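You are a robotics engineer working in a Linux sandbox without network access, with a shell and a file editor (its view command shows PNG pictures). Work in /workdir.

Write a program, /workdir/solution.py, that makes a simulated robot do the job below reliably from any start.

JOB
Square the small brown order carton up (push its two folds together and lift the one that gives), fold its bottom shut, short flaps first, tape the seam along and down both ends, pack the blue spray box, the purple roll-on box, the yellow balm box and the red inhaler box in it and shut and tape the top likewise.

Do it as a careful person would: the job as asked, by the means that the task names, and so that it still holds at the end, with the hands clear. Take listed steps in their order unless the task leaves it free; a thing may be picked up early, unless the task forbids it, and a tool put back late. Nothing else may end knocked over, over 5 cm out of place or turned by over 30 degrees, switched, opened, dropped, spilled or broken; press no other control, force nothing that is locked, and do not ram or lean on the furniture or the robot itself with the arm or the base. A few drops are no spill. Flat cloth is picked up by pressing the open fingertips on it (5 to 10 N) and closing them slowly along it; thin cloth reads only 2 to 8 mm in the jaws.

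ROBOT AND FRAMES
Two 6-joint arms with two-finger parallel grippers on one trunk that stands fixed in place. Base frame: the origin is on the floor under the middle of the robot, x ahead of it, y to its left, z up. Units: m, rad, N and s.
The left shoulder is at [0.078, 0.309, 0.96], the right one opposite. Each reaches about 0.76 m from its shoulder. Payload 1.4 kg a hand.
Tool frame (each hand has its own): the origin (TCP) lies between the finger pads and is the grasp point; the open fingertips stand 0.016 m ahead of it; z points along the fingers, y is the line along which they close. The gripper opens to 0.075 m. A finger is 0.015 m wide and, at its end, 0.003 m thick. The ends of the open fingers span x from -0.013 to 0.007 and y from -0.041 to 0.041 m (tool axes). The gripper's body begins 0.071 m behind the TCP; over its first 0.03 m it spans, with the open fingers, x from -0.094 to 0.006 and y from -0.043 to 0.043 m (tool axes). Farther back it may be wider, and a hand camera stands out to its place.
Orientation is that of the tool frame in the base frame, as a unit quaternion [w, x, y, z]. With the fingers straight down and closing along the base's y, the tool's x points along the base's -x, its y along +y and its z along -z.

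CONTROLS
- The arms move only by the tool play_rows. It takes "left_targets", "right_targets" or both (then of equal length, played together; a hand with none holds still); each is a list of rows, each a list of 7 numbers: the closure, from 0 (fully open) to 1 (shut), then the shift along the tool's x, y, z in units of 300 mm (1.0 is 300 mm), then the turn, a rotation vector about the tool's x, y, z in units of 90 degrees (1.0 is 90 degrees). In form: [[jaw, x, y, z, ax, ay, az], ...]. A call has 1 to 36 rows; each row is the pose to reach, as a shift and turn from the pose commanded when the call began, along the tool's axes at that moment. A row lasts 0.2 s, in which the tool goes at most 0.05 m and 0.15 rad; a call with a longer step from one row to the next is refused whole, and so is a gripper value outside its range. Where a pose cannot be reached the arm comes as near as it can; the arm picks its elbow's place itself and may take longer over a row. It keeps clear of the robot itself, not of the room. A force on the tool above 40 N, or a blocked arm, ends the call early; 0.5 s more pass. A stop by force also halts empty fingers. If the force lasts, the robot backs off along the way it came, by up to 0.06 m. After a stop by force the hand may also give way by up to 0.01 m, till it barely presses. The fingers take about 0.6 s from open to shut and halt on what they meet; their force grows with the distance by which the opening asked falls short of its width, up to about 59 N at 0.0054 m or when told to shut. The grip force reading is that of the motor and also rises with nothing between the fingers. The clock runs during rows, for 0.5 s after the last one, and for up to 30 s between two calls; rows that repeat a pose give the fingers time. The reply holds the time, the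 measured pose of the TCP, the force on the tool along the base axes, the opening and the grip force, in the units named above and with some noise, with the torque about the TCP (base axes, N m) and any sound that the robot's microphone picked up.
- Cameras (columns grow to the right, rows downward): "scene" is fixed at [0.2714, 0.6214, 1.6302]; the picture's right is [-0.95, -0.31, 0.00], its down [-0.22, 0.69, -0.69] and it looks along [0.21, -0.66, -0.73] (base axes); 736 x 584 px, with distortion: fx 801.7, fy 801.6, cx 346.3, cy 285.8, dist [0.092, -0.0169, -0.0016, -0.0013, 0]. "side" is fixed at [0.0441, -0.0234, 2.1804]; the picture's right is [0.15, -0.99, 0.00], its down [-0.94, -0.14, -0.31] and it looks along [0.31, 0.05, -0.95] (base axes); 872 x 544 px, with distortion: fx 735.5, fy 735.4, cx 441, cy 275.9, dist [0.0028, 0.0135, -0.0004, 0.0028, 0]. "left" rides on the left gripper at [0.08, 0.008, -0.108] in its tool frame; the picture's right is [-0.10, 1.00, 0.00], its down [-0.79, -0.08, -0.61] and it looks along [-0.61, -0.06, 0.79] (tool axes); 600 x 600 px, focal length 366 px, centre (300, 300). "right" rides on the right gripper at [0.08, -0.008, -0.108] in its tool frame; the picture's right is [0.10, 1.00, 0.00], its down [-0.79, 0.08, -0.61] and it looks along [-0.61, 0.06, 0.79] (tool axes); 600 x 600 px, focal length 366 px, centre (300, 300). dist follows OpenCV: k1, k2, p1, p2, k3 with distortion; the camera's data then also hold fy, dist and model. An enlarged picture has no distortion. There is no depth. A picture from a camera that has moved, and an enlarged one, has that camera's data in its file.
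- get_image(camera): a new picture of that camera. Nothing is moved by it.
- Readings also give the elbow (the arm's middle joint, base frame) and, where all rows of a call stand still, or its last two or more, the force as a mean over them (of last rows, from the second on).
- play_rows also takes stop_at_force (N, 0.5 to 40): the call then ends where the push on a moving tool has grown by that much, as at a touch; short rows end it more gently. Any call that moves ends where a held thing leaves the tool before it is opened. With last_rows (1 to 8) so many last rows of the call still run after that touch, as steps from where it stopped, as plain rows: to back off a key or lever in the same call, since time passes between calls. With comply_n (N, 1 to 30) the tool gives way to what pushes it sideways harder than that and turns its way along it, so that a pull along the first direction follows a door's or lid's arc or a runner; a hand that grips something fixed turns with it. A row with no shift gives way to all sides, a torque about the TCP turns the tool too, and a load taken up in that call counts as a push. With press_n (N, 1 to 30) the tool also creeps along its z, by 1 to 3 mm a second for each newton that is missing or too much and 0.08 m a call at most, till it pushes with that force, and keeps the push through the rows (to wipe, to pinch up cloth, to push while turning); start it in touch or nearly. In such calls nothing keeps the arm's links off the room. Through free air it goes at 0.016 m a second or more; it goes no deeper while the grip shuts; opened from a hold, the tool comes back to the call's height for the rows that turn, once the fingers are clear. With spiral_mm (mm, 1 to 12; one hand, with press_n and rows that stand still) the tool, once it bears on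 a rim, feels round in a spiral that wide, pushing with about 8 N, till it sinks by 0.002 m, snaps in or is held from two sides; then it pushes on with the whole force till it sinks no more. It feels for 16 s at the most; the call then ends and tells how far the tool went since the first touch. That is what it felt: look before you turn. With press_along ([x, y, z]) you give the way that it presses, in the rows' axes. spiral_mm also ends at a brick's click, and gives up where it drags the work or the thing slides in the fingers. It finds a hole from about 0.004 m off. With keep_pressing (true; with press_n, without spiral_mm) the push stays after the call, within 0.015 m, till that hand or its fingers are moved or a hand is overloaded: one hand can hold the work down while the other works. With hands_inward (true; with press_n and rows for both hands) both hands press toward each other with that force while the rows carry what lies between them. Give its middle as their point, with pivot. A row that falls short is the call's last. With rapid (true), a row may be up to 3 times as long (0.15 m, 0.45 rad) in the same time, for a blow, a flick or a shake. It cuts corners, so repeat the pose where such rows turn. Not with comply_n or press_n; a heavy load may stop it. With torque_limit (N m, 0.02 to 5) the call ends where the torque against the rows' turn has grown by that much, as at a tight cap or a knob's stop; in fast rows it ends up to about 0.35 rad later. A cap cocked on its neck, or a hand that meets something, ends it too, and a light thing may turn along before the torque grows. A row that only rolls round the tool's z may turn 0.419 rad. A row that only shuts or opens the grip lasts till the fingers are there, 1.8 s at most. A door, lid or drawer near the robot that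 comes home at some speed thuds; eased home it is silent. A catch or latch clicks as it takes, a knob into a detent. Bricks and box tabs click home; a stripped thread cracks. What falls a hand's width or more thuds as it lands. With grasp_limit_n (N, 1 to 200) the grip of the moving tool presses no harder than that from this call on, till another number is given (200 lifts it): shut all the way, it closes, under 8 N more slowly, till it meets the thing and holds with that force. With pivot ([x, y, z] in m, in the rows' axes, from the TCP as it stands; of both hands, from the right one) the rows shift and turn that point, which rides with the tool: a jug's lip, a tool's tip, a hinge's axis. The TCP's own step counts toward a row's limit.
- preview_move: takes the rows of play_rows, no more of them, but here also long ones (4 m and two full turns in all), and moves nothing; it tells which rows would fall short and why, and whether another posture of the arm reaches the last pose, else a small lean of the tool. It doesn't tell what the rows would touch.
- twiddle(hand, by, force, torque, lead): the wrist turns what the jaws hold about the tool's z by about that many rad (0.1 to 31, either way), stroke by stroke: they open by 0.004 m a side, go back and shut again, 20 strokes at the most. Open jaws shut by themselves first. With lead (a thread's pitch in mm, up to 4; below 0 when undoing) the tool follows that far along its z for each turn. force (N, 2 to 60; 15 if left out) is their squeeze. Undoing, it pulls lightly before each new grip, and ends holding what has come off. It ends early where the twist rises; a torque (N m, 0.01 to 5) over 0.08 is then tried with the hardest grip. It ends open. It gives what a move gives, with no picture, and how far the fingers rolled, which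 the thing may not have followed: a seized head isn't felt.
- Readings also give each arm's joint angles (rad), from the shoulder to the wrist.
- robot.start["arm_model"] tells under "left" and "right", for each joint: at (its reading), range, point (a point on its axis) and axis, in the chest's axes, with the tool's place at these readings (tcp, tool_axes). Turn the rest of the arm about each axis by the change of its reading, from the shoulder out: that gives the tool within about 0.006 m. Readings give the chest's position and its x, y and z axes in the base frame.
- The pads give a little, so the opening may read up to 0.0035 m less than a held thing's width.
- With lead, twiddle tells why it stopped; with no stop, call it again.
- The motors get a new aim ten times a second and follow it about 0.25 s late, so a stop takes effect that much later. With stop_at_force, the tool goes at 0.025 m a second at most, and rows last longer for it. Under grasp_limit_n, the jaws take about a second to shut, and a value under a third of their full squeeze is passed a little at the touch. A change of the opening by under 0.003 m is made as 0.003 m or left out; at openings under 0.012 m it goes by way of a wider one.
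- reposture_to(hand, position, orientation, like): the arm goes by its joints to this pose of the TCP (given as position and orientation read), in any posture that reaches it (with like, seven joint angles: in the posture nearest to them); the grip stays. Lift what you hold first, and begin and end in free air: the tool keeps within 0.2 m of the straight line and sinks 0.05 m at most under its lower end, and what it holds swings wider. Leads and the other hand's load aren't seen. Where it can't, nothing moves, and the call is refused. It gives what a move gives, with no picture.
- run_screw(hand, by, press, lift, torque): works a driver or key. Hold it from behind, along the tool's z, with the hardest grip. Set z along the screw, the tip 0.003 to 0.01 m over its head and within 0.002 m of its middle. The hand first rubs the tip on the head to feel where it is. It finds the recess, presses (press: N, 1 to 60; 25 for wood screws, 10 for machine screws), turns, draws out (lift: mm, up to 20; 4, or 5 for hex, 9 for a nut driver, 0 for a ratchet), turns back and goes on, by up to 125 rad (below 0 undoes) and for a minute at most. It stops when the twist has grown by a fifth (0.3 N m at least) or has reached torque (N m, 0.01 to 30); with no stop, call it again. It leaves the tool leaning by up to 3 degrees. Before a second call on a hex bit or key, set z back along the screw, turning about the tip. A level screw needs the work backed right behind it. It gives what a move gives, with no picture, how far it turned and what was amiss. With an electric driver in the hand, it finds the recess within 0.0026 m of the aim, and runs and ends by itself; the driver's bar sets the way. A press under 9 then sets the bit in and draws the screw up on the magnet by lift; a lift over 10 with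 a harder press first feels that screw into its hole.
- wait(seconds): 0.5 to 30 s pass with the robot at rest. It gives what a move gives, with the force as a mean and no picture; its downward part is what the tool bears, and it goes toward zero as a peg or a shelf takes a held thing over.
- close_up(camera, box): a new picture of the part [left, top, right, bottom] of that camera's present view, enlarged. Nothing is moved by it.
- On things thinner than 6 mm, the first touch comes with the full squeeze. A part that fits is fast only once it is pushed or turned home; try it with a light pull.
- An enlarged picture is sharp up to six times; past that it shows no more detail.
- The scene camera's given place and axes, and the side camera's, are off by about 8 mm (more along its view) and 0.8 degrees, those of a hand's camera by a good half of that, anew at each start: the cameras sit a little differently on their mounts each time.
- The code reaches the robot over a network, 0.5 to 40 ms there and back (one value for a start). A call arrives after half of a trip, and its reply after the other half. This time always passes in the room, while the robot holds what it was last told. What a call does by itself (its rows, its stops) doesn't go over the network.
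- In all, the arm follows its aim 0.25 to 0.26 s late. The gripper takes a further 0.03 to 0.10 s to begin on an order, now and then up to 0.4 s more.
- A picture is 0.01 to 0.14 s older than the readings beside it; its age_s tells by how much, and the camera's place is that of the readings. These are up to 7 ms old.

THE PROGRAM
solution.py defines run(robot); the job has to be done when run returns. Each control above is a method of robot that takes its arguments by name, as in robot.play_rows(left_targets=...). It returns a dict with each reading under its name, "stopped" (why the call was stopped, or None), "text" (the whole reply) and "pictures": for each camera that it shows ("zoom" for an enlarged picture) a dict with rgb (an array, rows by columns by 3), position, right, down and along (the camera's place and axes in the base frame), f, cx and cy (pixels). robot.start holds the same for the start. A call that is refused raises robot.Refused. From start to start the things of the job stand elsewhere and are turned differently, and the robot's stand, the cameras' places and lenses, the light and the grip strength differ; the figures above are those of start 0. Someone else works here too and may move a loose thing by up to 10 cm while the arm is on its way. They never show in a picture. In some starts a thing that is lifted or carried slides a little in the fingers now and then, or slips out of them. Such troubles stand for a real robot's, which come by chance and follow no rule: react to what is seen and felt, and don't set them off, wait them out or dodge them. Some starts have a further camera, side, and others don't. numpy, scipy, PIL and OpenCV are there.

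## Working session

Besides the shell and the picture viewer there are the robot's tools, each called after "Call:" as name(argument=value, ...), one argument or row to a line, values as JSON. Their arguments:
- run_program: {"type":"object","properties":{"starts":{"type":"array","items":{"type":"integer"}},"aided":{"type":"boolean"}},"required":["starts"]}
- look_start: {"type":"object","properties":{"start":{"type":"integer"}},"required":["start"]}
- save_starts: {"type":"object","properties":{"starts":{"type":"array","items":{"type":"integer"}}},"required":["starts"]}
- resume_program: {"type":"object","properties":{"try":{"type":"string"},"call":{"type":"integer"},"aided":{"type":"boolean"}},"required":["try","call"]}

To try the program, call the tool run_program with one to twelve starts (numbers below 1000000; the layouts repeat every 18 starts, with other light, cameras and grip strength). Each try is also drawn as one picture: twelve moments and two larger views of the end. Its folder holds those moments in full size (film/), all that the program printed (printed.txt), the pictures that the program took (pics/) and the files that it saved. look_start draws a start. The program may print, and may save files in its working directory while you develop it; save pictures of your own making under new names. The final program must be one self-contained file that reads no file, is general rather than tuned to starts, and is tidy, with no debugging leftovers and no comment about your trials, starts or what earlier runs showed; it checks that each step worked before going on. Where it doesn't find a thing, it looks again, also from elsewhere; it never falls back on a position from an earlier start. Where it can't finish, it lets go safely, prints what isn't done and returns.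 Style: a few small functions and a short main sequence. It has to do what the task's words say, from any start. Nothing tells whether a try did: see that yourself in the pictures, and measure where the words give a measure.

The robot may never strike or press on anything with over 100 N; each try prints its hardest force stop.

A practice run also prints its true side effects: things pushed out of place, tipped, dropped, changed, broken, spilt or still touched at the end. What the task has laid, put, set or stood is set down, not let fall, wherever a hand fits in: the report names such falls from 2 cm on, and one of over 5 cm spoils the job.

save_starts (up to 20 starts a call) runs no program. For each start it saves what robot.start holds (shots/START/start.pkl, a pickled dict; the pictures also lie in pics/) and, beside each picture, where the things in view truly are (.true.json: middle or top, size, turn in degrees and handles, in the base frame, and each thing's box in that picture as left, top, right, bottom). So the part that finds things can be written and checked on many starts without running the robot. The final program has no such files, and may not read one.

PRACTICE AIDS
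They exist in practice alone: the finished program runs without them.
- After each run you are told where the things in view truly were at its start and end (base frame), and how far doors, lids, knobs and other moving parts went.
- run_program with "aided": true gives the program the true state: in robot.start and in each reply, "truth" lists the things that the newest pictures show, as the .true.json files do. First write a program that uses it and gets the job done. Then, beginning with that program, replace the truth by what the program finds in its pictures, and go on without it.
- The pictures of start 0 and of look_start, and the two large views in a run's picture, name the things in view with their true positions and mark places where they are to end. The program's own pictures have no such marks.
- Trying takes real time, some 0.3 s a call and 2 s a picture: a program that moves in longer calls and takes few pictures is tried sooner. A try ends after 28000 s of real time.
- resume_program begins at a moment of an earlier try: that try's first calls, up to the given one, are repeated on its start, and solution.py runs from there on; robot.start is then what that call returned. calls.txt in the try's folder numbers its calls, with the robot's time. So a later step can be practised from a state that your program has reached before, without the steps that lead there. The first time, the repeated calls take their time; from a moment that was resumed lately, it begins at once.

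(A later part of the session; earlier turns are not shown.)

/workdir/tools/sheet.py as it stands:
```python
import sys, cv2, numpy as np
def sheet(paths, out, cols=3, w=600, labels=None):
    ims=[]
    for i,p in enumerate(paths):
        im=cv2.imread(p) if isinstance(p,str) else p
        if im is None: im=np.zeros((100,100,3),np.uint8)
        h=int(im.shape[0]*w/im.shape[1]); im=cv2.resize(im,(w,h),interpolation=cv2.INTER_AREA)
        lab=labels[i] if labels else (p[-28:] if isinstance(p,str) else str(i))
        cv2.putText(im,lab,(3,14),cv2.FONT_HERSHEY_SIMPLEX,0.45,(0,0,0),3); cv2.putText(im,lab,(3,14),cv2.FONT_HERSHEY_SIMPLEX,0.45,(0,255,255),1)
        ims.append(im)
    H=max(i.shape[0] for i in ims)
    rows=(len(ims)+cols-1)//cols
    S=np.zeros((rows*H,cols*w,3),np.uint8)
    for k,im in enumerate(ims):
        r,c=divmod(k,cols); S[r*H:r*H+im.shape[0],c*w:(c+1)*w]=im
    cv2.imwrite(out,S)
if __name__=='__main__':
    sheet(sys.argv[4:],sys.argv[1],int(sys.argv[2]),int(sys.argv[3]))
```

View /workdir/v/a.png

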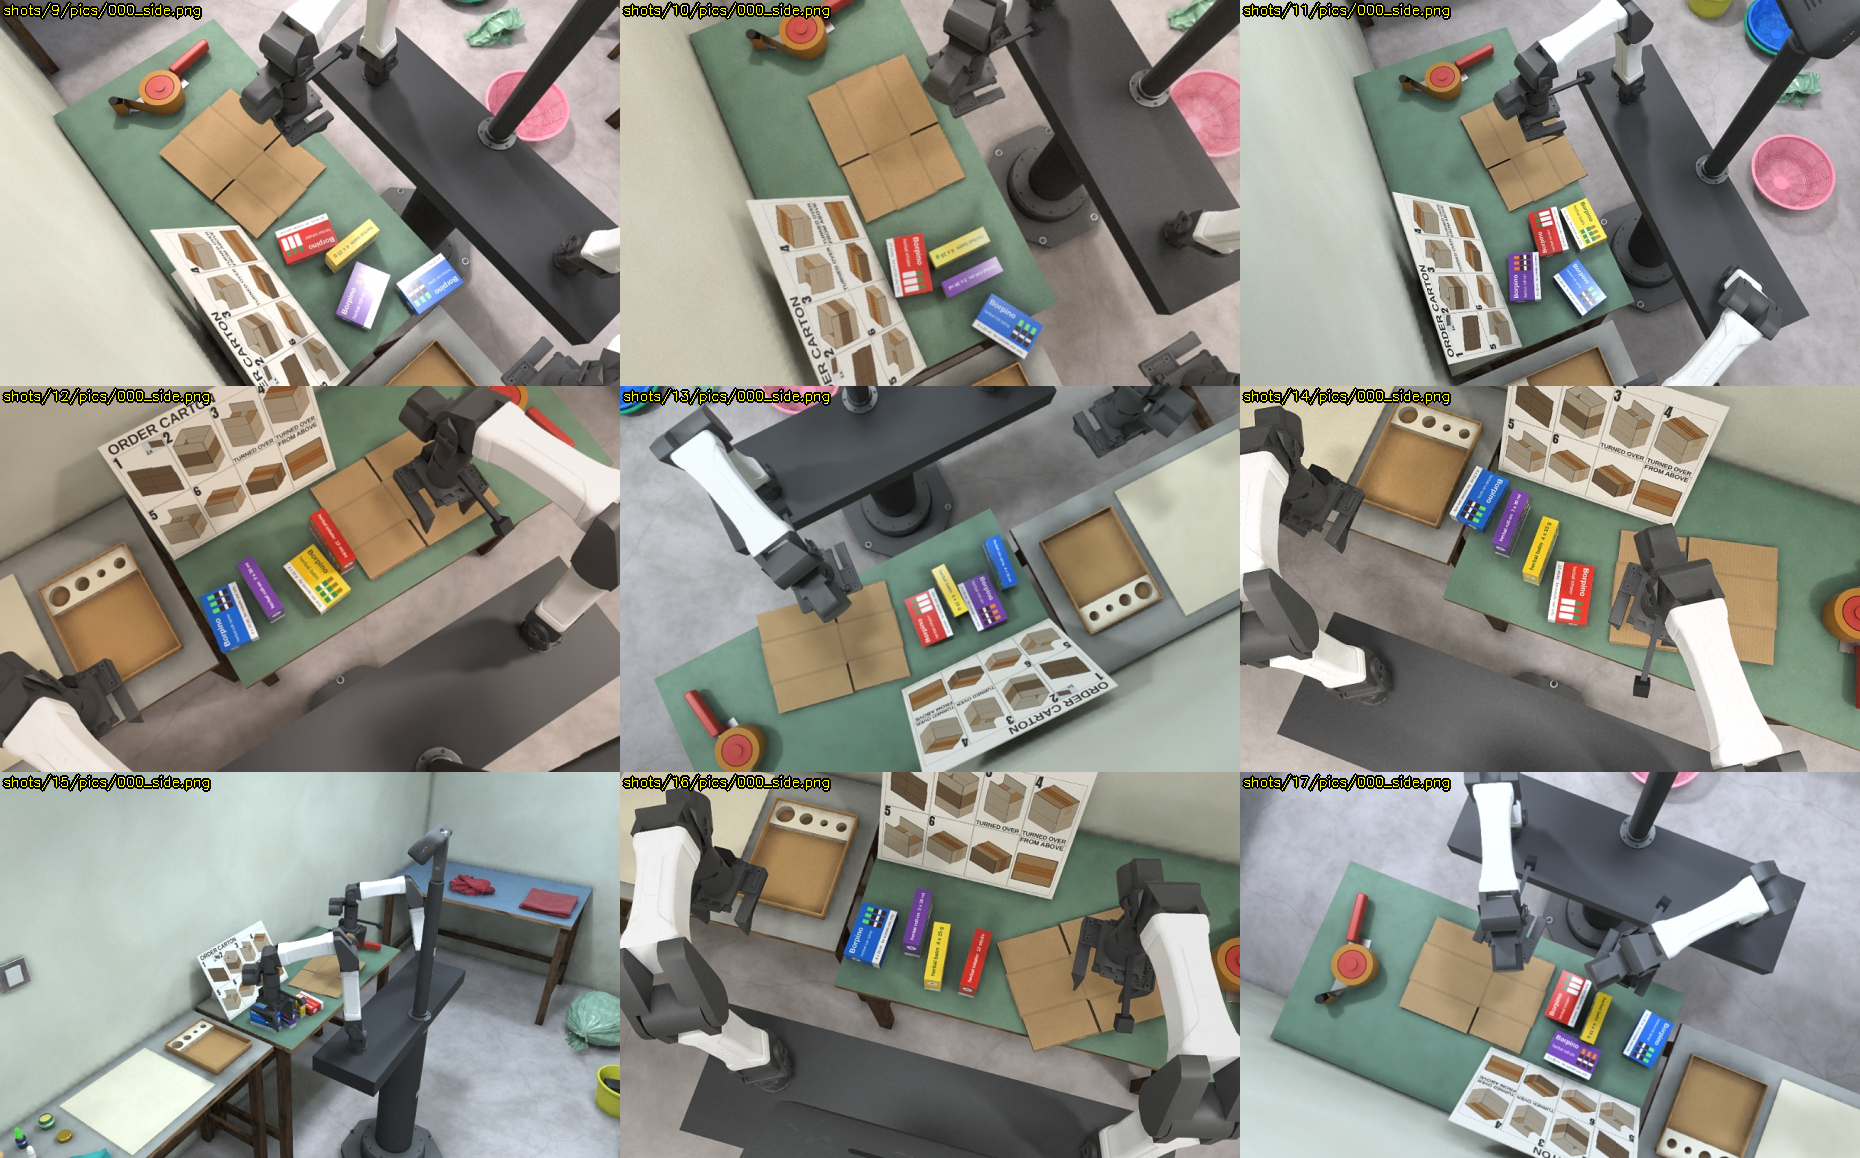

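View /workdir/v/b.png

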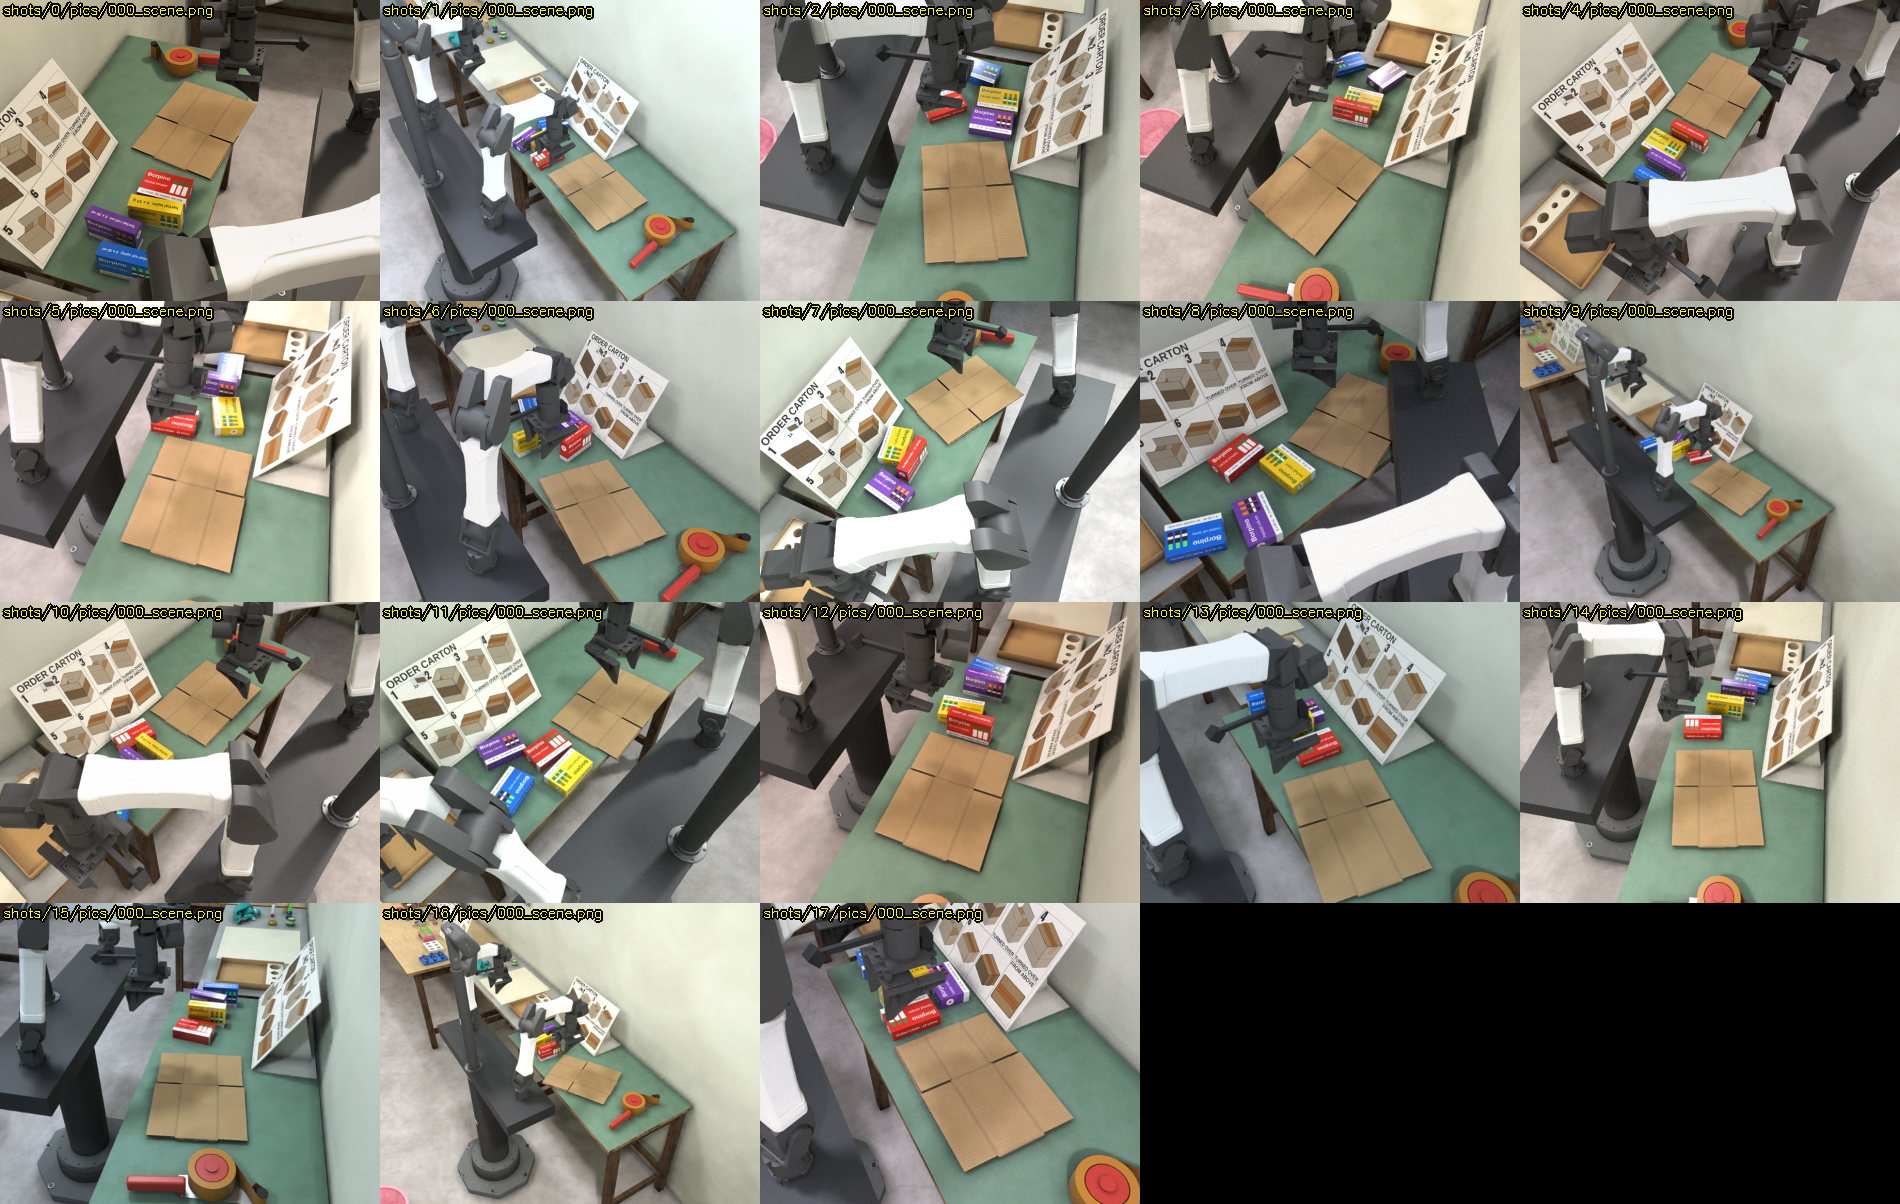

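```bash
cd /workdir; cat > solution.py <<'EOF'
import os, time
def run(robot):
    print(os.getcwd(), os.listdir('.'))
    print([a for a in dir(robot) if not a.startswith('_')])
    print(robot.start.keys())
    print(robot.start.get('truth'))
    r=robot.close_up(camera='side', box=[240,0,570,220])
    print(r['text'], r['pictures']['zoom'].keys(), r['pictures']['zoom']['rgb'].shape)
    r=robot.close_up(camera='side', box=[680,220,872,470])
    r=robot.close_up(camera='side', box=[400,180,700,440])
    r=robot.close_up(camera='scene', box=[380,0,540,130])
EOF
```

```text
(no output)
```

Call:
run_program(
  starts=[4],
  aided=true,
)

```text
start 4: the program ran to its end; ended at 0 s after 4 calls; force stops 0; side effects: none; picture: runs/002_start4/film.png
truly, at the start (base frame, m): small brown order carton middle [0.51, -0.115, 0.742], turned -90.0 degrees; blue spray box middle [0.475, 0.265, 0.781], turned 0.0 degrees; small brown order carton inside top [0.463, -0.115, 0.818], turned -90.0 degrees; purple roll-on box middle [0.479, 0.197, 0.781], turned 0.0 degrees; yellow balm box middle [0.541, 0.129, 0.757], turned 0.0 degrees; red inhaler box middle [0.479, 0.061, 0.781], turned 0.0 degrees; small brown order carton left bottom flap middle [0.423, -0.09, 0.748], turned to 0.0 degrees (shut 90.0, open 0.0); small brown order carton front bottom flap middle [0.419, -0.115, 0.742], turned to 0.0 degrees (shut 90.0, open 0.0); small brown order carton back bottom flap middle [0.419, -0.265, 0.751], turned to 0.0 degrees (shut 90.0, open 0.0); small brown order carton left wall middle [0.51, -0.09, 0.748], turned to 2.0 degrees (shut 90.0, open 0.0); small brown order carton back wall middle [0.51, -0.265, 0.751], turned to 178.0 degrees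 (shut 90.0, open 0.0); small brown order carton left top flap middle [0.597, -0.09, 0.748], turned to 0.0 degrees (shut 90.0, open 0.0); small brown order carton front top flap middle [0.601, -0.115, 0.742], turned to 0.0 degrees (shut 90.0, open 0.0)
truly, at the end (base frame, m): small brown order carton middle [0.51, -0.115, 0.742], turned -90.0 degrees; blue spray box middle [0.475, 0.265, 0.781], turned 0.0 degrees; small brown order carton inside top [0.463, -0.115, 0.818], turned -90.0 degrees; purple roll-on box middle [0.479, 0.197, 0.781], turned 0.0 degrees; yellow balm box middle [0.541, 0.129, 0.757], turned 0.0 degrees; red inhaler box middle [0.479, 0.061, 0.781], turned 0.0 degrees; small brown order carton left bottom flap middle [0.423, -0.09, 0.748], turned to 0.0 degrees (shut 90.0, open 0.0); small brown order carton front bottom flap middle [0.419, -0.115, 0.742], turned to 0.0 degrees (shut 90.0, open 0.0); small brown order carton back bottom flap middle [0.419, -0.265, 0.751], turned to 0.0 degrees (shut 90.0, open 0.0); small brown order carton left wall middle [0.51, -0.09, 0.748], turned to 2.0 degrees (shut 90.0, open 0.0); small brown order carton back wall middle [0.51, -0.265, 0.751], turned to 178.0 degrees (shut 90.0, open 0.0); small brown order carton left top flap middle [0.597, -0.09, 0.748], turned to 0.0 degrees (shut 90.0, open 0.0); small brown order carton front top flap middle [0.601, -0.115, 0.742], turned to 0.0 degrees (shut 90.0, open 0.0)
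truly, parts that move: small brown order carton left bottom flap turns from 90 (shut) to 0 (open) degrees: 0 at the start, 0 to 0 on the way, 0 at the end; small brown order carton front bottom flap turns from 90 (shut) to 0 (open) degrees: 0 at the start, 0 to 0 on the way, 0 at the end; small brown order carton back bottom flap turns from 90 (shut) to 0 (open) degrees: 0 at the start, 0 to 0 on the way, 0 at the end; small brown order carton left wall turns from 90 (shut) to 0 (open) degrees: 2 at the start, 2 to 2 on the way, 2 at the end; small brown order carton back wall turns from 90 (shut) to 0 (open) degrees: 178 at the start, 178 to 178 on the way, 178 at the end; small brown order carton left top flap turns from 90 (shut) to 0 (open) degrees: 0 at the start, 0 to 0 on the way, 0 at the end; small brown order carton front top flap turns from 90 (shut) to 0 (open) degrees: 0 at the start, 0 to 0 on the way, 0 at the end
, 0.106, 0.004], 'yaw': -90.0, 'tilt': 0, 'foot_top_z': [0.74, 0.743]}, {'name': 'blue spray box', 'centre': [0.475, 0.265, 0.781], 'size': [0.128, 0.035, 0.082], 'yaw': 0.0, 'tilt': 0, 'foot_top_z': [0.74, 0.822]}, {'name': 'small brown order carton inside', 'top': [0.463, -0.115, 0.818], 'size': [0.188, 0.138], 'yaw': -90.0}, {'name': 'purple roll-on box', 'centre': [0.479, 0.197, 0.781], 'size': [0.128, 0.035, 0.082], 'yaw': 0.0, 'tilt': 0, 'foot_top_z': [0.74, 0.822]}, {'name': 'yellow balm box', 'centre': [0.541, 0.129, 0.757], 'size': [0.128, 0.035, 0.082], 'yaw': 0.0, 'tilt': 90, 'foot_top_z': [0.74, 0.775]}, {'name': 'red inhaler box', 'centre': [0.479, 0.061, 0.781], 'size': [0.128, 0.035, 0.082], 'yaw': 0.0, 'tilt': 0, 'foot_top_z': [0.74, 0.822]}, {'name': 'small brown order carton left bottom flap', 'centre': [0.423, -0.09, 0.748], 'handles':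 [[0.393, -0.114, 0.749]], 'moves': 'turns', 'axis': [0.0, -1.0, 0.03], 'pivot': [0.461, -0.09, 0.748], 'now': 0.0, 'shut_open': [90.0, 0.0]}, {'name': 'small brown order carton front bottom flap', 'centre': [0.419, -0.115, 0.742], 'handles': [[0.389, -0.083, 0.742]], 'moves': 'turns', 'axis': [0.0, 1.0, 0.0], 'pivot': [0.457, -0.115, 0.742], 'now': 0.0, 'shut_open': [90.0, 0.0]}, {'name': 'small brown order carton back bottom flap', 'centre': [0.419, -0.265, 0.751], 'handles': [[0.389, -0.297, 0.751]], 'moves': 'turns', 'axis': [0.0, -1.0, 0.0], 'pivot': [0.457, -0.265, 0.751], 'now': 0.0, 'shut_open': [90.0, 0.0]}, {'name': 'small brown order carton left wall', 'centre': [0.51, -0.09, 0.748], 'moves': 'turns', 'axis': [-1.0, 0.0, 0.0], 'pivot': [0.51, -0.165, 0.749], 'now': 2.0, 'shut_open': [90.0, 0.0]}, {'name': 'small brown order carton back wall', 'centre': [0.51, -0.265, 0.751], 'moves': 'turns', 'axis': [-1.0, 0.0, 0.0], 'pivot': [0.51, -0.365, 0.749], 'now': 178.0, 'shut_open': [90.0, 0.0]}, {'name': 'small brown order carton left top flap', 'centre': [0.597, -0.09, 0.748], 'handles': [[0.627, -0.09, 0.748]], 'moves': 'turns', 'axis': [0.0, 1.0, -0.03], 'pivot': [0.559, -0.09, 0.748], 'now': 0.0, 'shut_open': [90.0, 0.0]}, {'name': 'small brown order carton front top flap', 'centre': [0.601, -0.115, 0.742], 'handles': [[0.631, -0.115, 0.742]], 'moves': 'turns', 'axis': [0.0, -1.0, 0.0], 'pivot': [0.563, -0.115, 0.742], 'now': 0.0, 'shut_open': [90.0, 0.0]}]
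2.48 times; it has an f, cx and cy of its own dict_keys(['position', 'right', 'down', 'along', 'f', 'cx', 'cy', 'age_s', 'rgb']) (545, 872, 3)
```

```bash
cd /workdir; ls -R runs/002_start4 | head -40; head -c 600 runs/002_start4/printed.txt; cat runs/002_start4/calls.txt; python3 tools/sheet.py v/a.png 2 900 runs/002_start4/pics/00[1-4]*.png
```

```text
runs/002_start4:
calls.txt
film
film.png
pics
printed.txt
solution.py

runs/002_start4/film:
00_0s.png
01_0s.png
02_0s.png
03_0s.png
04_0s.png
05_0s.png
06_0s.png
07_0s.png
08_0s.png
09_0s.png
10_0s.png
11_0s.png

runs/002_start4/pics:
000_left.json
000_left.png
000_right.json
000_right.png
000_scene.json
000_scene.png
000_side.json
000_side.png
001_zoom.json
001_zoom.png
002_zoom.json
002_zoom.png
003_zoom.json
003_zoom.png
004_zoom.json
004_zoom.png
/workdir/runs/002_start4 ['.link', 'solution.py', 'printed.txt', 'pics']
['Refused', 'start']
dict_keys(['stopped', 'text', 't', 'left_position', 'left_orientation', 'left_contact_force', 'left_ft_torque', 'left_opening', 'left_gripper_force', 'left_joint angles', 'left_elbow', 'right_position', 'right_orientation', 'right_contact_force', 'right_ft_torque', 'right_opening', 'right_gripper_force', 'right_joint angles', 'right_elbow', 'chest position', 'chest axes', 'truth', 'pictures', 'arm_model'])
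[{'name': 'small brown order carton', 'centre': [0.51, -0.115, 0.742], 'size': [0.2, 0.106, 0.001 0.1 s close_up
2 0.1 s close_up
3 0.1 s close_up
4 0.2 s close_up
```

View /workdir/v/a.png

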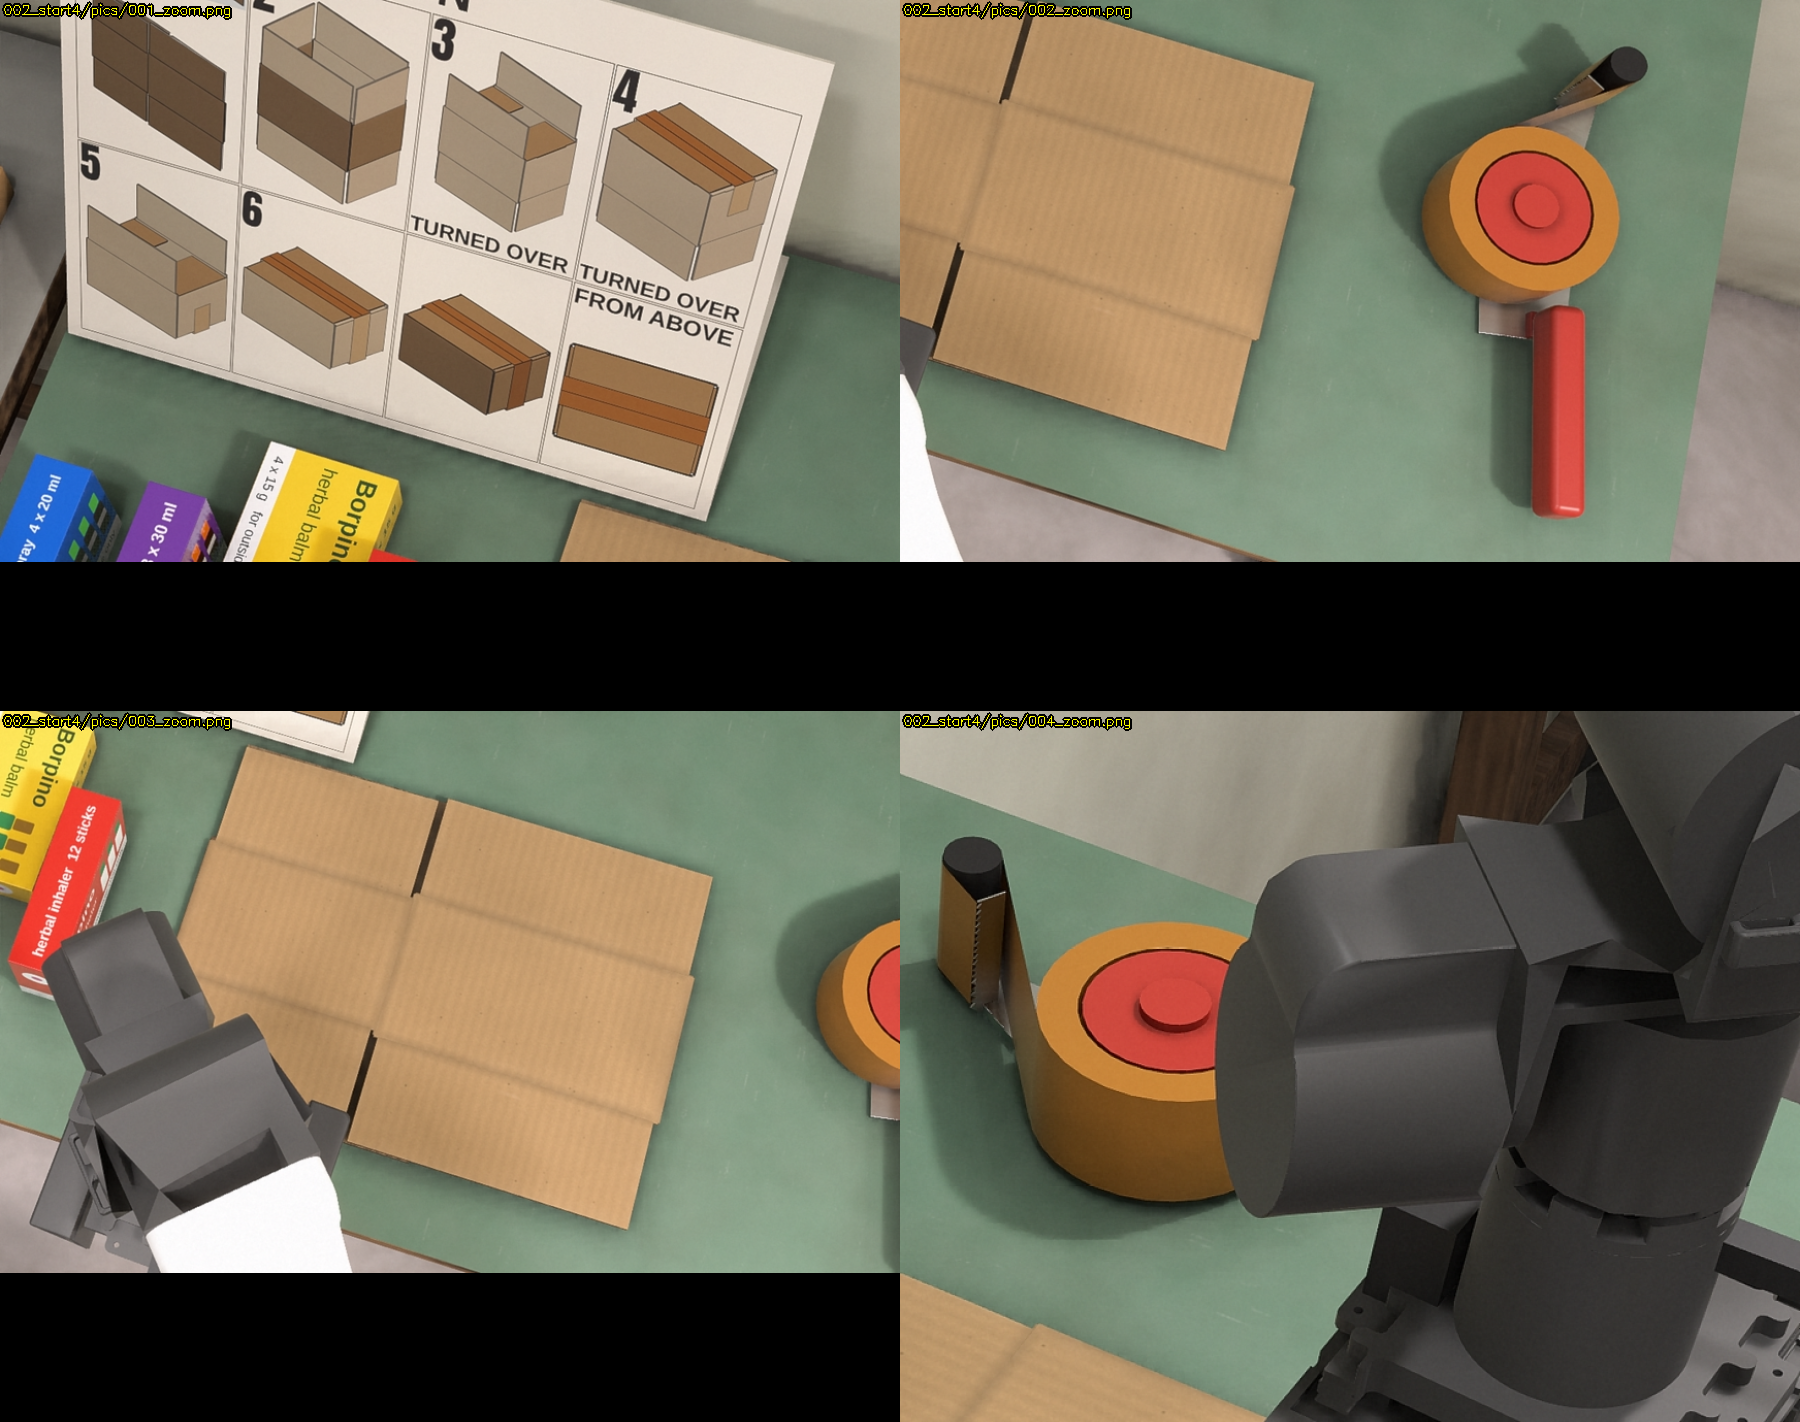

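```bash
cd /workdir
python3 - <<'EOF'
import pickle, numpy as np
from scipy.spatial.transform import Rotation as Rot
np.set_printoptions(precision=4,suppress=True)
for s in [0,4,8]:
  st=pickle.load(open(f'shots/{s}/start.pkl','rb'))
  for h in ['left','right']:
    m=st['arm_model'][h]
    at=np.array(m['at']);P=np.array(m['point']);A=np.array(m['axis'])
    q0=np.array([0,0,0,np.pi/2,0,np.pi/2,0])
    T=np.eye(4); Ps=[];As=[]
    for i in range(7):
        Ps.append(T[:3,:3]@P[i]+T[:3,3]); As.append(T[:3,:3]@A[i])
        if i==2: continue
        R=Rot.from_rotvec(A[i]/np.linalg.norm(A[i])*(q0[i]-at[i])).as_matrix()
        M=np.eye(4);M[:3,:3]=R;M[:3,3]=P[i]-R@P[i]
        T=T@M
    print(s,h,'tcp',T[:3,:3]@np.array(m['tcp'])+T[:3,3], (T[:3,:3]@np.array(m['tool_axes']).T).T.ravel())
    if s==0:
        for p,a in zip(Ps,As): print('   ',p,a)
  print(st['chest position'],st['chest axes'])
EOF
```

```text
0 left tcp [0.5653 0.2999 0.2801] [ 0.0002  0.     -1.      0.      1.     -0.0001  1.      0.      0.0002]
    [ 0.06    0.3    -0.0409] [ 0.  0. -1.]
    [0.08 0.3  0.  ] [0. 1. 0.]
    [0.08 0.3  0.  ] [0. 0. 0.]
    [0.08  0.3   0.264] [ 0.  1. -0.]
    [0.325 0.3   0.324] [ 0.  1. -0.]
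    [0.3991 0.2999 0.3635] [-0.0002  0.      1.    ]
    [0.4343 0.3    0.3241] [-1.     -0.     -0.0002]
0 right tcp [ 0.5654 -0.3001  0.28  ] [ 0.      0.0001 -1.     -0.      1.      0.0001  1.     -0.     -0.0001]
    [ 0.06   -0.3    -0.0409] [0. 0. 1.]
    [ 0.08 -0.3   0.  ] [0.0001 1.     0.    ]
    [ 0.08 -0.3   0.  ] [0. 0. 0.]
    [ 0.08   -0.2999  0.264 ] [ 0.0001  1.     -0.    ]
    [ 0.325 -0.3    0.324] [ 0.0001  1.     -0.    ]
    [ 0.3991 -0.3001  0.3635] [-0.  0. -1.]
    [ 0.4343 -0.3001  0.324 ] [ 1.     -0.     -0.0001]
[-0.0001, -0.0001, 0.96] [[1.0, 0.0, 0.0], [0.0, 1.0, 0.0], [0.0, 0.0, 1.0]]
4 left tcp [0.5654 0.2999 0.2799] [-0.0001  0.0001 -1.     -0.      1.      0.      1.     -0.     -0.    ]
4 right tcp [ 0.5653 -0.3     0.2799] [-0.0001 -0.     -1.     -0.0001  1.     -0.      1.      0.0001 -0.0001]
[0.0001, -0.0001, 0.9599] [[1.0, 0.0, 0.0], [0.0, 1.0, 0.0], [0.0, 0.0, 1.0]]
8 left tcp [0.5654 0.3001 0.2799] [-0.0001 -0.     -1.     -0.0002  1.      0.      1.      0.0002 -0.0002]
8 right tcp [ 0.5654 -0.3     0.28  ] [-0.      0.     -1.      0.0001  1.      0.      1.     -0.0001 -0.    ]
[-0.0, 0.0, 0.96] [[1.0, -0.0002, 0.0], [0.0002, 1.0, 0.0], [0.0, 0.0, 1.0]]
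```

```bash
cd /workdir; mkdir -p dev; cat > dev/kin.py <<'EOF'
import numpy as np
from scipy.spatial.transform import Rotation as Rot
X,Y,Z=np.eye(3)
def rot(axis,a): return Rot.from_rotvec(np.asarray(axis,float)/np.linalg.norm(axis)*a).as_matrix()
def unit(v): v=np.asarray(v,float); return v/np.linalg.norm(v)
def pose(p,R=np.eye(3)):
    T=np.eye(4);T[:3,:3]=R;T[:3,3]=p;return T
def inv(T): return pose(-T[:3,:3].T@T[:3,3],T[:3,:3].T)
def rv(R): return Rot.from_matrix(R).as_rotvec()
def q2R(q): return Rot.from_quat([q[1],q[2],q[3],q[0]]).as_matrix()
def R2q(R):
    x,y,z,w=Rot.from_matrix(R).as_quat(); return [float(w),float(x),float(y),float(z)]
def aim(z,x=None,y=None):
    z=unit(z)
    if y is None: y=np.cross(z,x)
    y=unit(y-z*(np.asarray(y)@z)); return np.column_stack([np.cross(y,z),y,z])
R0=np.array([[0,0,1],[0,1,0],[-1,0,0]],float)
SG={'left':-1,'right':1}
LO=np.array([-2.58309,-1.53589,0.03491,-1.53589,0.03491,-2.05949]);HI=np.array([3.01942,2.05949,3.05433,1.53589,3.10669,2.05949])
def q6(q7): return np.array([q7[0],q7[1],q7[3],q7[4],q7[5],q7[6]])
def q7(q): return [float(v) for v in [q[0],q[1],0,q[2],q[3],q[4],q[5]]]
def fk(h,q,pts=False):
    s=SG[h]; R=rot(Z,s*q[0]); p=np.array([0.06,-0.3*s,0.96])+R@[0.02,0,0]; P=[p]
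    R=R@rot(Y,q[1]); p=p+R@[0,0,0.264]; P.append(p)
    R=R@rot(Y,q[2]-np.pi/2); p=p+R@[0.245,0,0.06]; P.append(p)
    R=R@rot(Y,q[3]); p=p+R@[0.0741,0,0]; P.append(p)
    R=R@rot(Z,-s*(q[4]-np.pi/2))@rot(X,s*q[5])@R0
    T=pose(p+R@[0.044,0,0.1662],R)
    return (T,P) if pts else T
def ik(h,T):
    """all solutions with margin (rad; reach margin folded in through the elbow)"""
    s=SG[h]; R=T[:3,:3]; w=T[:3,3]-R@[0.044,0,0.1662]-[0.06,-0.3*s,0.96]
    out=[]
    for flip in (0,):
        az=np.arctan2(w[1],w[0])+flip*np.pi
        M=rot(Z,-az)@R@R0.T
        a=np.arcsin(np.clip(M[1,0],-1,1)); pitch=np.arctan2(-M[2,0],M[0,0]); roll=np.arctan2(-M[1,2],M[1,1])
        r=np.hypot(w[0],w[1])*(1-2*flip)-0.02-0.0741*np.cos(pitch); z=w[2]+0.0741*np.sin(pitch)
        l1,l2=0.264,np.hypot(0.245,0.06); d=np.hypot(r,z)
        c=(d*d-l1*l1-l2*l2)/(2*l1*l2); e=np.arccos(np.clip(c,-1,1))
        q2=np.arctan2(r,z)-np.arctan2(l2*np.sin(e),l1+l2*np.cos(e)); q3=e+np.arctan2(0.06,0.245)
        q4=(pitch-q2-q3+np.pi/2+np.pi)%(2*np.pi)-np.pi
        q=np.array([s*az,q2,q3,q4,np.pi/2-s*a,s*roll])
        m=min((q-LO).min(),(HI-q).min(),(l1+l2-d)*10)
        out.append((q,m))
    return out[0]
EOF
cat > dev/lib.py <<'EOF'
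import numpy as np, pickle, cv2, time
from kin import *
np.set_printoptions(precision=4,suppress=True,linewidth=200)
H=('left','right')
def down(yaw=0.0,tilt=0.0):
    """fingers down, closing along y when yaw=0; tilt>0 points the fingers forward (along yaw)"""
    return rot(Z,yaw)@rot(Y,-tilt)@np.diag([-1.,1,-1])
def lerp(A,B,t): return pose(A[:3,3]+(B[:3,3]-A[:3,3])*t,A[:3,:3]@Rot.from_rotvec(rv(A[:3,:3].T@B[:3,:3])*t).as_matrix())
class Bot:
    def __init__(s,robot):
        s.robot=robot; s.r=robot.start; s.cmd={h:s.at(h) for h in H}; s.jaw={h:float(np.clip(1-s.r[h+'_opening']/0.075,0,1)) for h in H}; s.n=0; s.log=[]
    def at(s,h): return pose(s.r[h+'_position'],q2R(s.r[h+'_orientation']))
    def q(s,h): return q6(s.r[h+'_joint angles'])
    def F(s,h): return np.array(s.r[h+'_contact_force'])
    def call(s,name,**kw):
        r=getattr(s.robot,name)(**kw); s.n+=1
        if 'left_position' in r: s.r=r
        return r
    def play(s,paths,jaws={},**kw):
        n=max(len(p) for p in paths.values())
        for i in range(0,n,36):
            a={}
            for h,p in paths.items():
                p=(list(p)+[p[-1]]*n)[i:min(n,i+36)]; C=inv(s.cmd[h]); j=jaws.get(h,s.jaw[h]); s.jaw[h]=j
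                a[h+'_targets']=[[float(j)]+[float(v) for v in list((C@T)[:3,3]/0.3)+list(rv((C@T)[:3,:3])/(np.pi/2))] for T in p]
                s.cmd[h]=p[-1]
            r=s.call('play_rows',**a,**kw)
            if r['stopped']:
                print('STOP',s.n,r['stopped'])
                for h in paths: s.cmd[h]=s.at(h)
                return r
        return r
    def line(s,A,Bs,v=0.04,w=0.13):
        out=[]
        if isinstance(Bs,np.ndarray): Bs=[Bs]
        for B in Bs:
            n=int(max(1,np.ceil(np.linalg.norm(B[:3,3]-A[:3,3])/v),np.ceil(np.linalg.norm(rv(A[:3,:3].T@B[:3,:3]))/w)))
            out+=[lerp(A,B,(k+1)/n) for k in range(n)]; A=B
        return out
    def go(s,left=None,right=None,v=0.04,w=0.13,jl=None,jr=None,**kw):
        paths={h:s.line(s.cmd[h],B,v,w) for h,B in zip(H,(left,right)) if B is not None}
        for h,p in paths.items():
            m=min(ik(h,T)[1] for T in p)
            if m<0.0: print('  !! reach',h,round(m,3),ik(h,p[-1])[0])
        jaws={h:j for h,j in zip(H,(jl,jr)) if j is not None}
        for h in jaws:
            if h not in paths: paths[h]=[s.cmd[h]]
        return s.play(paths,jaws,**kw)
    def repost(s,h,T):
        q,m=ik(h,T)
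        if m<0: print('  !! repost reach',h,m,q)
        r=s.call('reposture_to',hand=h,position=[float(v) for v in T[:3,3]],orientation=R2q(T[:3,:3]),like=q7(q)); s.cmd[h]=T; return r
    def err(s,h):
        A=s.at(h);C=s.cmd[h]; return (A[:3,3]-C[:3,3])*1000,np.degrees(rv(A[:3,:3]@C[:3,:3].T))
    def show(s,tag='',hs=H):
        for h in hs:
            e=s.err(h); print(s.n,tag,h[0],'p',s.at(h)[:3,3],'e',e[0].round(1),e[1].round(1),'F',s.F(h),'op',s.r[h+'_opening'])
    def pic(s,c):
        r=s.call('get_image',camera=c); return r['pictures'][c],r
    def truth(s,r=None):
        r=r or s.r
        return {t['name'].replace('small brown order ','').replace('carton ','') :t for t in r.get('truth',[])}
EOF
cat > solution.py <<'EOF'
import sys; sys.path.insert(0,'/workdir/dev')
from lib import *
def run(robot):
    b=Bot(robot)
    print(fk('left',b.q('left'))-b.at('left'), ik('right',b.at('right')), b.q('right'))
    r=robot.preview_move(right_targets=[[0,0,0,0,0,0,0]]); print(r)
    r=robot.preview_move(right_targets=[[0,-3,0,0,0,0,0]]); print(r['text'])
    t=time.time(); r=b.go(right=b.cmd['right']); print(r['text'], r.keys(), list(r['pictures']), time.time()-t)
    b.show()
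    t=time.time(); r=b.repost('right',pose([0.35,-0.3,0.98],down(0,0.0))); print(r['text'], time.time()-t); b.show(hs=['right'])
    D=[]
    for p,yaw,tilt in [([0.40,-0.3,0.98],0,0),([0.35,-0.3,0.98],0,0),([0.35,-0.2,0.98],0,0),([0.35,-0.2,0.90],0,0),([0.35,-0.2,0.98],0,0),([0.45,-0.1,0.95],-0.8,0),([0.42,-0.3,0.95],0.8,0),([0.5,-0.35,0.92],1.57,0),([0.5,-0.2,0.98],0,-0.0)]:
        t=time.time(); b.go(right=pose(p,down(yaw,tilt))); b.show(round(time.time()-t,1),hs=['right'])
        pic,r=b.pic('right'); D.append((pic,b.q('right'),b.at('right'),b.cmd['right'],r.get('truth')))
    print(r['text'])
    pickle.dump(D,open('D.pkl','wb'))
EOF
```

```text
(no output)
```

Call:
run_program(
  starts=[4],
  aided=true,
)

```text
start 4: the program ran to its end; ended at 15 s after 22 calls; force stops 0; side effects: none; picture: runs/003_start4/film.png
truly, at the start (base frame, m): small brown order carton middle [0.51, -0.115, 0.742], turned -90.0 degrees; blue spray box middle [0.475, 0.265, 0.781], turned 0.0 degrees; small brown order carton inside top [0.463, -0.115, 0.818], turned -90.0 degrees; purple roll-on box middle [0.479, 0.197, 0.781], turned 0.0 degrees; yellow balm box middle [0.541, 0.129, 0.757], turned 0.0 degrees; red inhaler box middle [0.479, 0.061, 0.781], turned 0.0 degrees; small brown order carton left bottom flap middle [0.423, -0.09, 0.748], turned to 0.0 degrees (shut 90.0, open 0.0); small brown order carton front bottom flap middle [0.419, -0.115, 0.742], turned to 0.0 degrees (shut 90.0, open 0.0); small brown order carton back bottom flap middle [0.419, -0.265, 0.751], turned to 0.0 degrees (shut 90.0, open 0.0); small brown order carton left wall middle [0.51, -0.09, 0.748], turned to 2.0 degrees (shut 90.0, open 0.0); small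 brown order carton back wall middle [0.51, -0.265, 0.751], turned to 178.0 degrees (shut 90.0, open 0.0); small brown order carton left top flap middle [0.597, -0.09, 0.748], turned to 0.0 degrees (shut 90.0, open 0.0); small brown order carton front top flap middle [0.601, -0.115, 0.742], turned to 0.0 degrees (shut 90.0, open 0.0)
truly, at the end (base frame, m): small brown order carton middle [0.51, -0.115, 0.742], turned -90.0 degrees; blue spray box middle [0.475, 0.265, 0.781], turned 0.0 degrees; small brown order carton inside top [0.463, -0.115, 0.818], turned -90.0 degrees; purple roll-on box middle [0.479, 0.197, 0.781], turned 0.0 degrees; yellow balm box middle [0.541, 0.129, 0.757], turned 0.0 degrees; red inhaler box middle [0.479, 0.061, 0.781], turned 0.0 degrees; small brown order carton back wall middle [0.51, -0.265, 0.751], turned to 178.0 degrees (shut 90.0, open 0.0); small brown order carton back bottom flap middle [0.419, -0.265, 0.751], turned to 0.0 degrees (shut 90.0, open 0.0); small brown order carton back top flap middle [0.601, -0.265, 0.751], turned to 0.0 degrees (shut 90.0, open 0.0); small brown order carton front bottom flap middle [0.419, -0.115, 0.742], turned to 0.0 degrees (shut 90.0, open 0.0); small brown order carton left wall middle [0.51, -0.09, 0.748], turned to 2.0 degrees (shut 90.0, open 0.0); small brown order carton front top flap middle [0.601, -0.115, 0.742], turned to 0.0 degrees (shut 90.0, open 0.0); small brown order carton left bottom flap middle [0.423, -0.09, 0.748], turned to 0.0 degrees (shut 90.0, open 0.0); red tape gun middle [0.549, -0.521, 0.769], turned 10.0 degrees; small brown order carton left top flap middle [0.597, -0.09, 0.748], turned to 0.0 degrees (shut 90.0, open 0.0)
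truly, parts that move: small brown order carton left bottom flap turns from 90 (shut) to 0 (open) degrees: 0 at the start, 0 to 0 on the way, 0 at the end; small brown order carton front bottom flap turns from 90 (shut) to 0 (open) degrees: 0 at the start, 0 to 0 on the way, 0 at the end; small brown order carton back bottom flap turns from 90 (shut) to 0 (open) degrees: 0 at the start, 0 to 0 on the way, 0 at the end; small brown order carton left wall turns from 90 (shut) to 0 (open) degrees: 2 at the start, 2 to 2 on the way, 2 at the end; small brown order carton back wall turns from 90 (shut) to 0 (open) degrees: 178 at the start, 178 to 178 on the way, 178 at the end; small brown order carton left top flap turns from 90 (shut) to 0 (open) degrees: 0 at the start, 0 to 0 on the way, 0 at the end; small brown order carton front top flap turns from 90 (shut) to 0 (open) degrees: 0 at the start, 0 to 0 on the way, 0 at the end; small brown order carton back top flap turns from 90 (shut) to 0 (open) degrees: 0 at the start, 0 to 0 on the way, 0 at the end
eft_position', 'left_orientation', 'left_contact_force', 'left_mean force', 'left_ft_torque', 'left_opening', 'left_gripper_force', 'left_joint angles', 'left_elbow', 'right_position', 'right_orientation', 'right_contact_force', 'right_mean force', 'right_ft_torque', 'right_opening', 'right_gripper_force', 'right_joint angles', 'right_elbow', "right joints allow a turn about the tool's z of", 'chest position', 'chest axes', 'truth', 'pictures']) [] 0.21737933158874512
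1  l p [0.255  0.4714 1.0271] e [0.  0.1 0. ] [ 0.1  0.  -0. ] F [ 0.6 -0.5  0.5] op 0.0749
1  r p [ 0.2552 -0.0927  1.0083] e [-0.1  0.2  0. ] [0. 0. 0.] F [-0.1  0.2 -0.2] op 0.0749
t: 2.0
left_position: [0.2551, 0.4713, 1.0271]
left_orientation: [-0.001, -0.008, 1.0, 0.005]
left_contact_force: [-0.7, 0.7, -0.9]
left_ft_torque: [0.0, -0.01, 0.01]
left_opening: 0.0749
left_gripper_force: 0.0
left_joint angles: [-0.62, 0.096, 0.0, 1.538, 1.504, 1.58, -0.604]
left_elbow: [0.097, 0.326, 1.223]
right_position: [0.35, -0.2989, 0.9875]
right_orientation: [0.009, 0.027, 1.0, -0.003]
right_contact_force: [0.8, -0.3, 2.4]
right_ft_torque: [0.01, 0.07, -0.06]
right_opening: 0.0749
right_gripper_force: 0.2
right_joint angles: [0.0, 0.22, 0.0, 1.548, 1.356, 1.578, 0.052]
right_elbow: [0.1379, -0.2999, 1.218]
chest position: [0.0001, -0.0001, 0.9599]
chest axes: [[1.0, -0.0001, 0.0], [0.0001, 1.0, 0.0], [0.0, 0.0, 1.0]] 0.3880329132080078
2  r p [ 0.35   -0.2989  0.9875] e [0.  1.1 7.5] [-0.3 -1.  -3.1] F [ 0.8 -0.3  2.4] op 0.0749
3 0.3 r p [ 0.4014 -0.3014  0.9808] e [ 1.4 -1.4  0.8] [-0.3 -1.5 -0.9] F [-7.   0.2 -3.8] op 0.0749
5 0.3 r p [ 0.3477 -0.3012  0.9791] e [-2.3 -1.2 -0.9] [-0.3  1.1 -0.9] F [ 3.9 -1.7  3.5] op 0.0749
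7 0.4 r p [ 0.3455 -0.204   0.9801] e [-4.5 -4.   0.1] [ 0.  -0.3  1.6] F [-5.6 -1.8 -3.8] op 0.0749
9 0.3 r p [ 0.343  -0.2026  0.9083] e [-7.  -2.6  8.3] [-0.5  1.1  0.5] F [ 0.8 -0.6  1.9] op 0.0749
11 0.3 r p [ 0.3579 -0.1987  0.9711] e [ 7.9  1.3 -8.9] [ 0.2 -1.   0.3] F [ 0.3 -0.2 -1.3] op 0.0749
13 0.5 r p [ 0.4503 -0.102   0.9547] e [ 0.3 -2.   4.7] [ 0.6 -1.2  2.1] F [-8.6 -4.2 -4.8] op 0.0749
15 0.9 r p [ 0.4188 -0.2962  0.9435] e [-1.2  3.8 -6.5] [-0.5  1.5 -2.4] F [7.9 2.2 2.3] op 0.0749
17 0.5 r p [ 0.4904 -0.3484  0.9242] e [-9.6  1.6  4.2] [-0.4  0.4 -2.2] F [-9.7  1.  -2.5] op 0.0749
  !! reach right -0.297 [0.2037 1.0688 0.2402 1.8326 1.5708 0.2037]
19 0.6 r p [ 0.4982 -0.2899  0.9497] e [ -1.8 -89.9 -30.3] [-0.7 -1.2 52.9] F [-13.   -2.5  -4.2] op 0.0749
taken
```

```bash
cd /workdir; head -c 2500 runs/003_start4/printed.txt | cut -c1-900 | head -30;  python3 tools/sheet.py v/a.png 4 450 $(ls runs/003_start4/pics/*right.png | tail -9 | head -8)
```

```text
[[ 0.     -0.     -0.0004 -0.0002]
 [-0.     -0.      0.0016  0.0003]
 [ 0.0003  0.0016  0.     -0.0001]
 [ 0.      0.      0.      0.    ]] (array([0.7153, 0.1766, 1.5203, 1.4447, 1.5708, 0.6973]), np.float64(0.09120979153177866)) [0.716 0.178 1.518 1.445 1.571 0.7  ]
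{'stopped': None, 'text': 'every row is in reach', 'every row is in reach': '', 'truth': [{'name': 'small brown order carton', 'centre': [0.51, -0.115, 0.742], 'size': [0.2, 0.106, 0.004], 'yaw': -90.0, 'tilt': 0, 'foot_top_z': [0.74, 0.743]}, {'name': 'blue spray box', 'centre': [0.475, 0.265, 0.781], 'size': [0.128, 0.035, 0.082], 'yaw': 0.0, 'tilt': 0, 'foot_top_z': [0.74, 0.822]}, {'name': 'small brown order carton inside', 'top': [0.463, -0.115, 0.818], 'size': [0.188, 0.138], 'yaw': -90.0}, {'name': 'purple roll-on box', 'centre': [0.479, 0.197, 0.781], 'size': [0.128, 0.035, 0.082], 'yaw': 0.0, 'tilt': 0, 'foot_top_z': [0.74, 0.822]}, {'name': 'yellow balm box', 'centre': [0.541, 0.129, 0.757], 'size': [0.128, 0.035, 0.082], 'yaw': 0.0, 'tilt': 90, 'foot_top_z': [0.74, 0.775]}, {'name': 'red inhaler box', 'centre': [0.479, 0.061, 0.781], 'size': [0.128, 0.035, 0.082], 'yaw': 0.0, 
```

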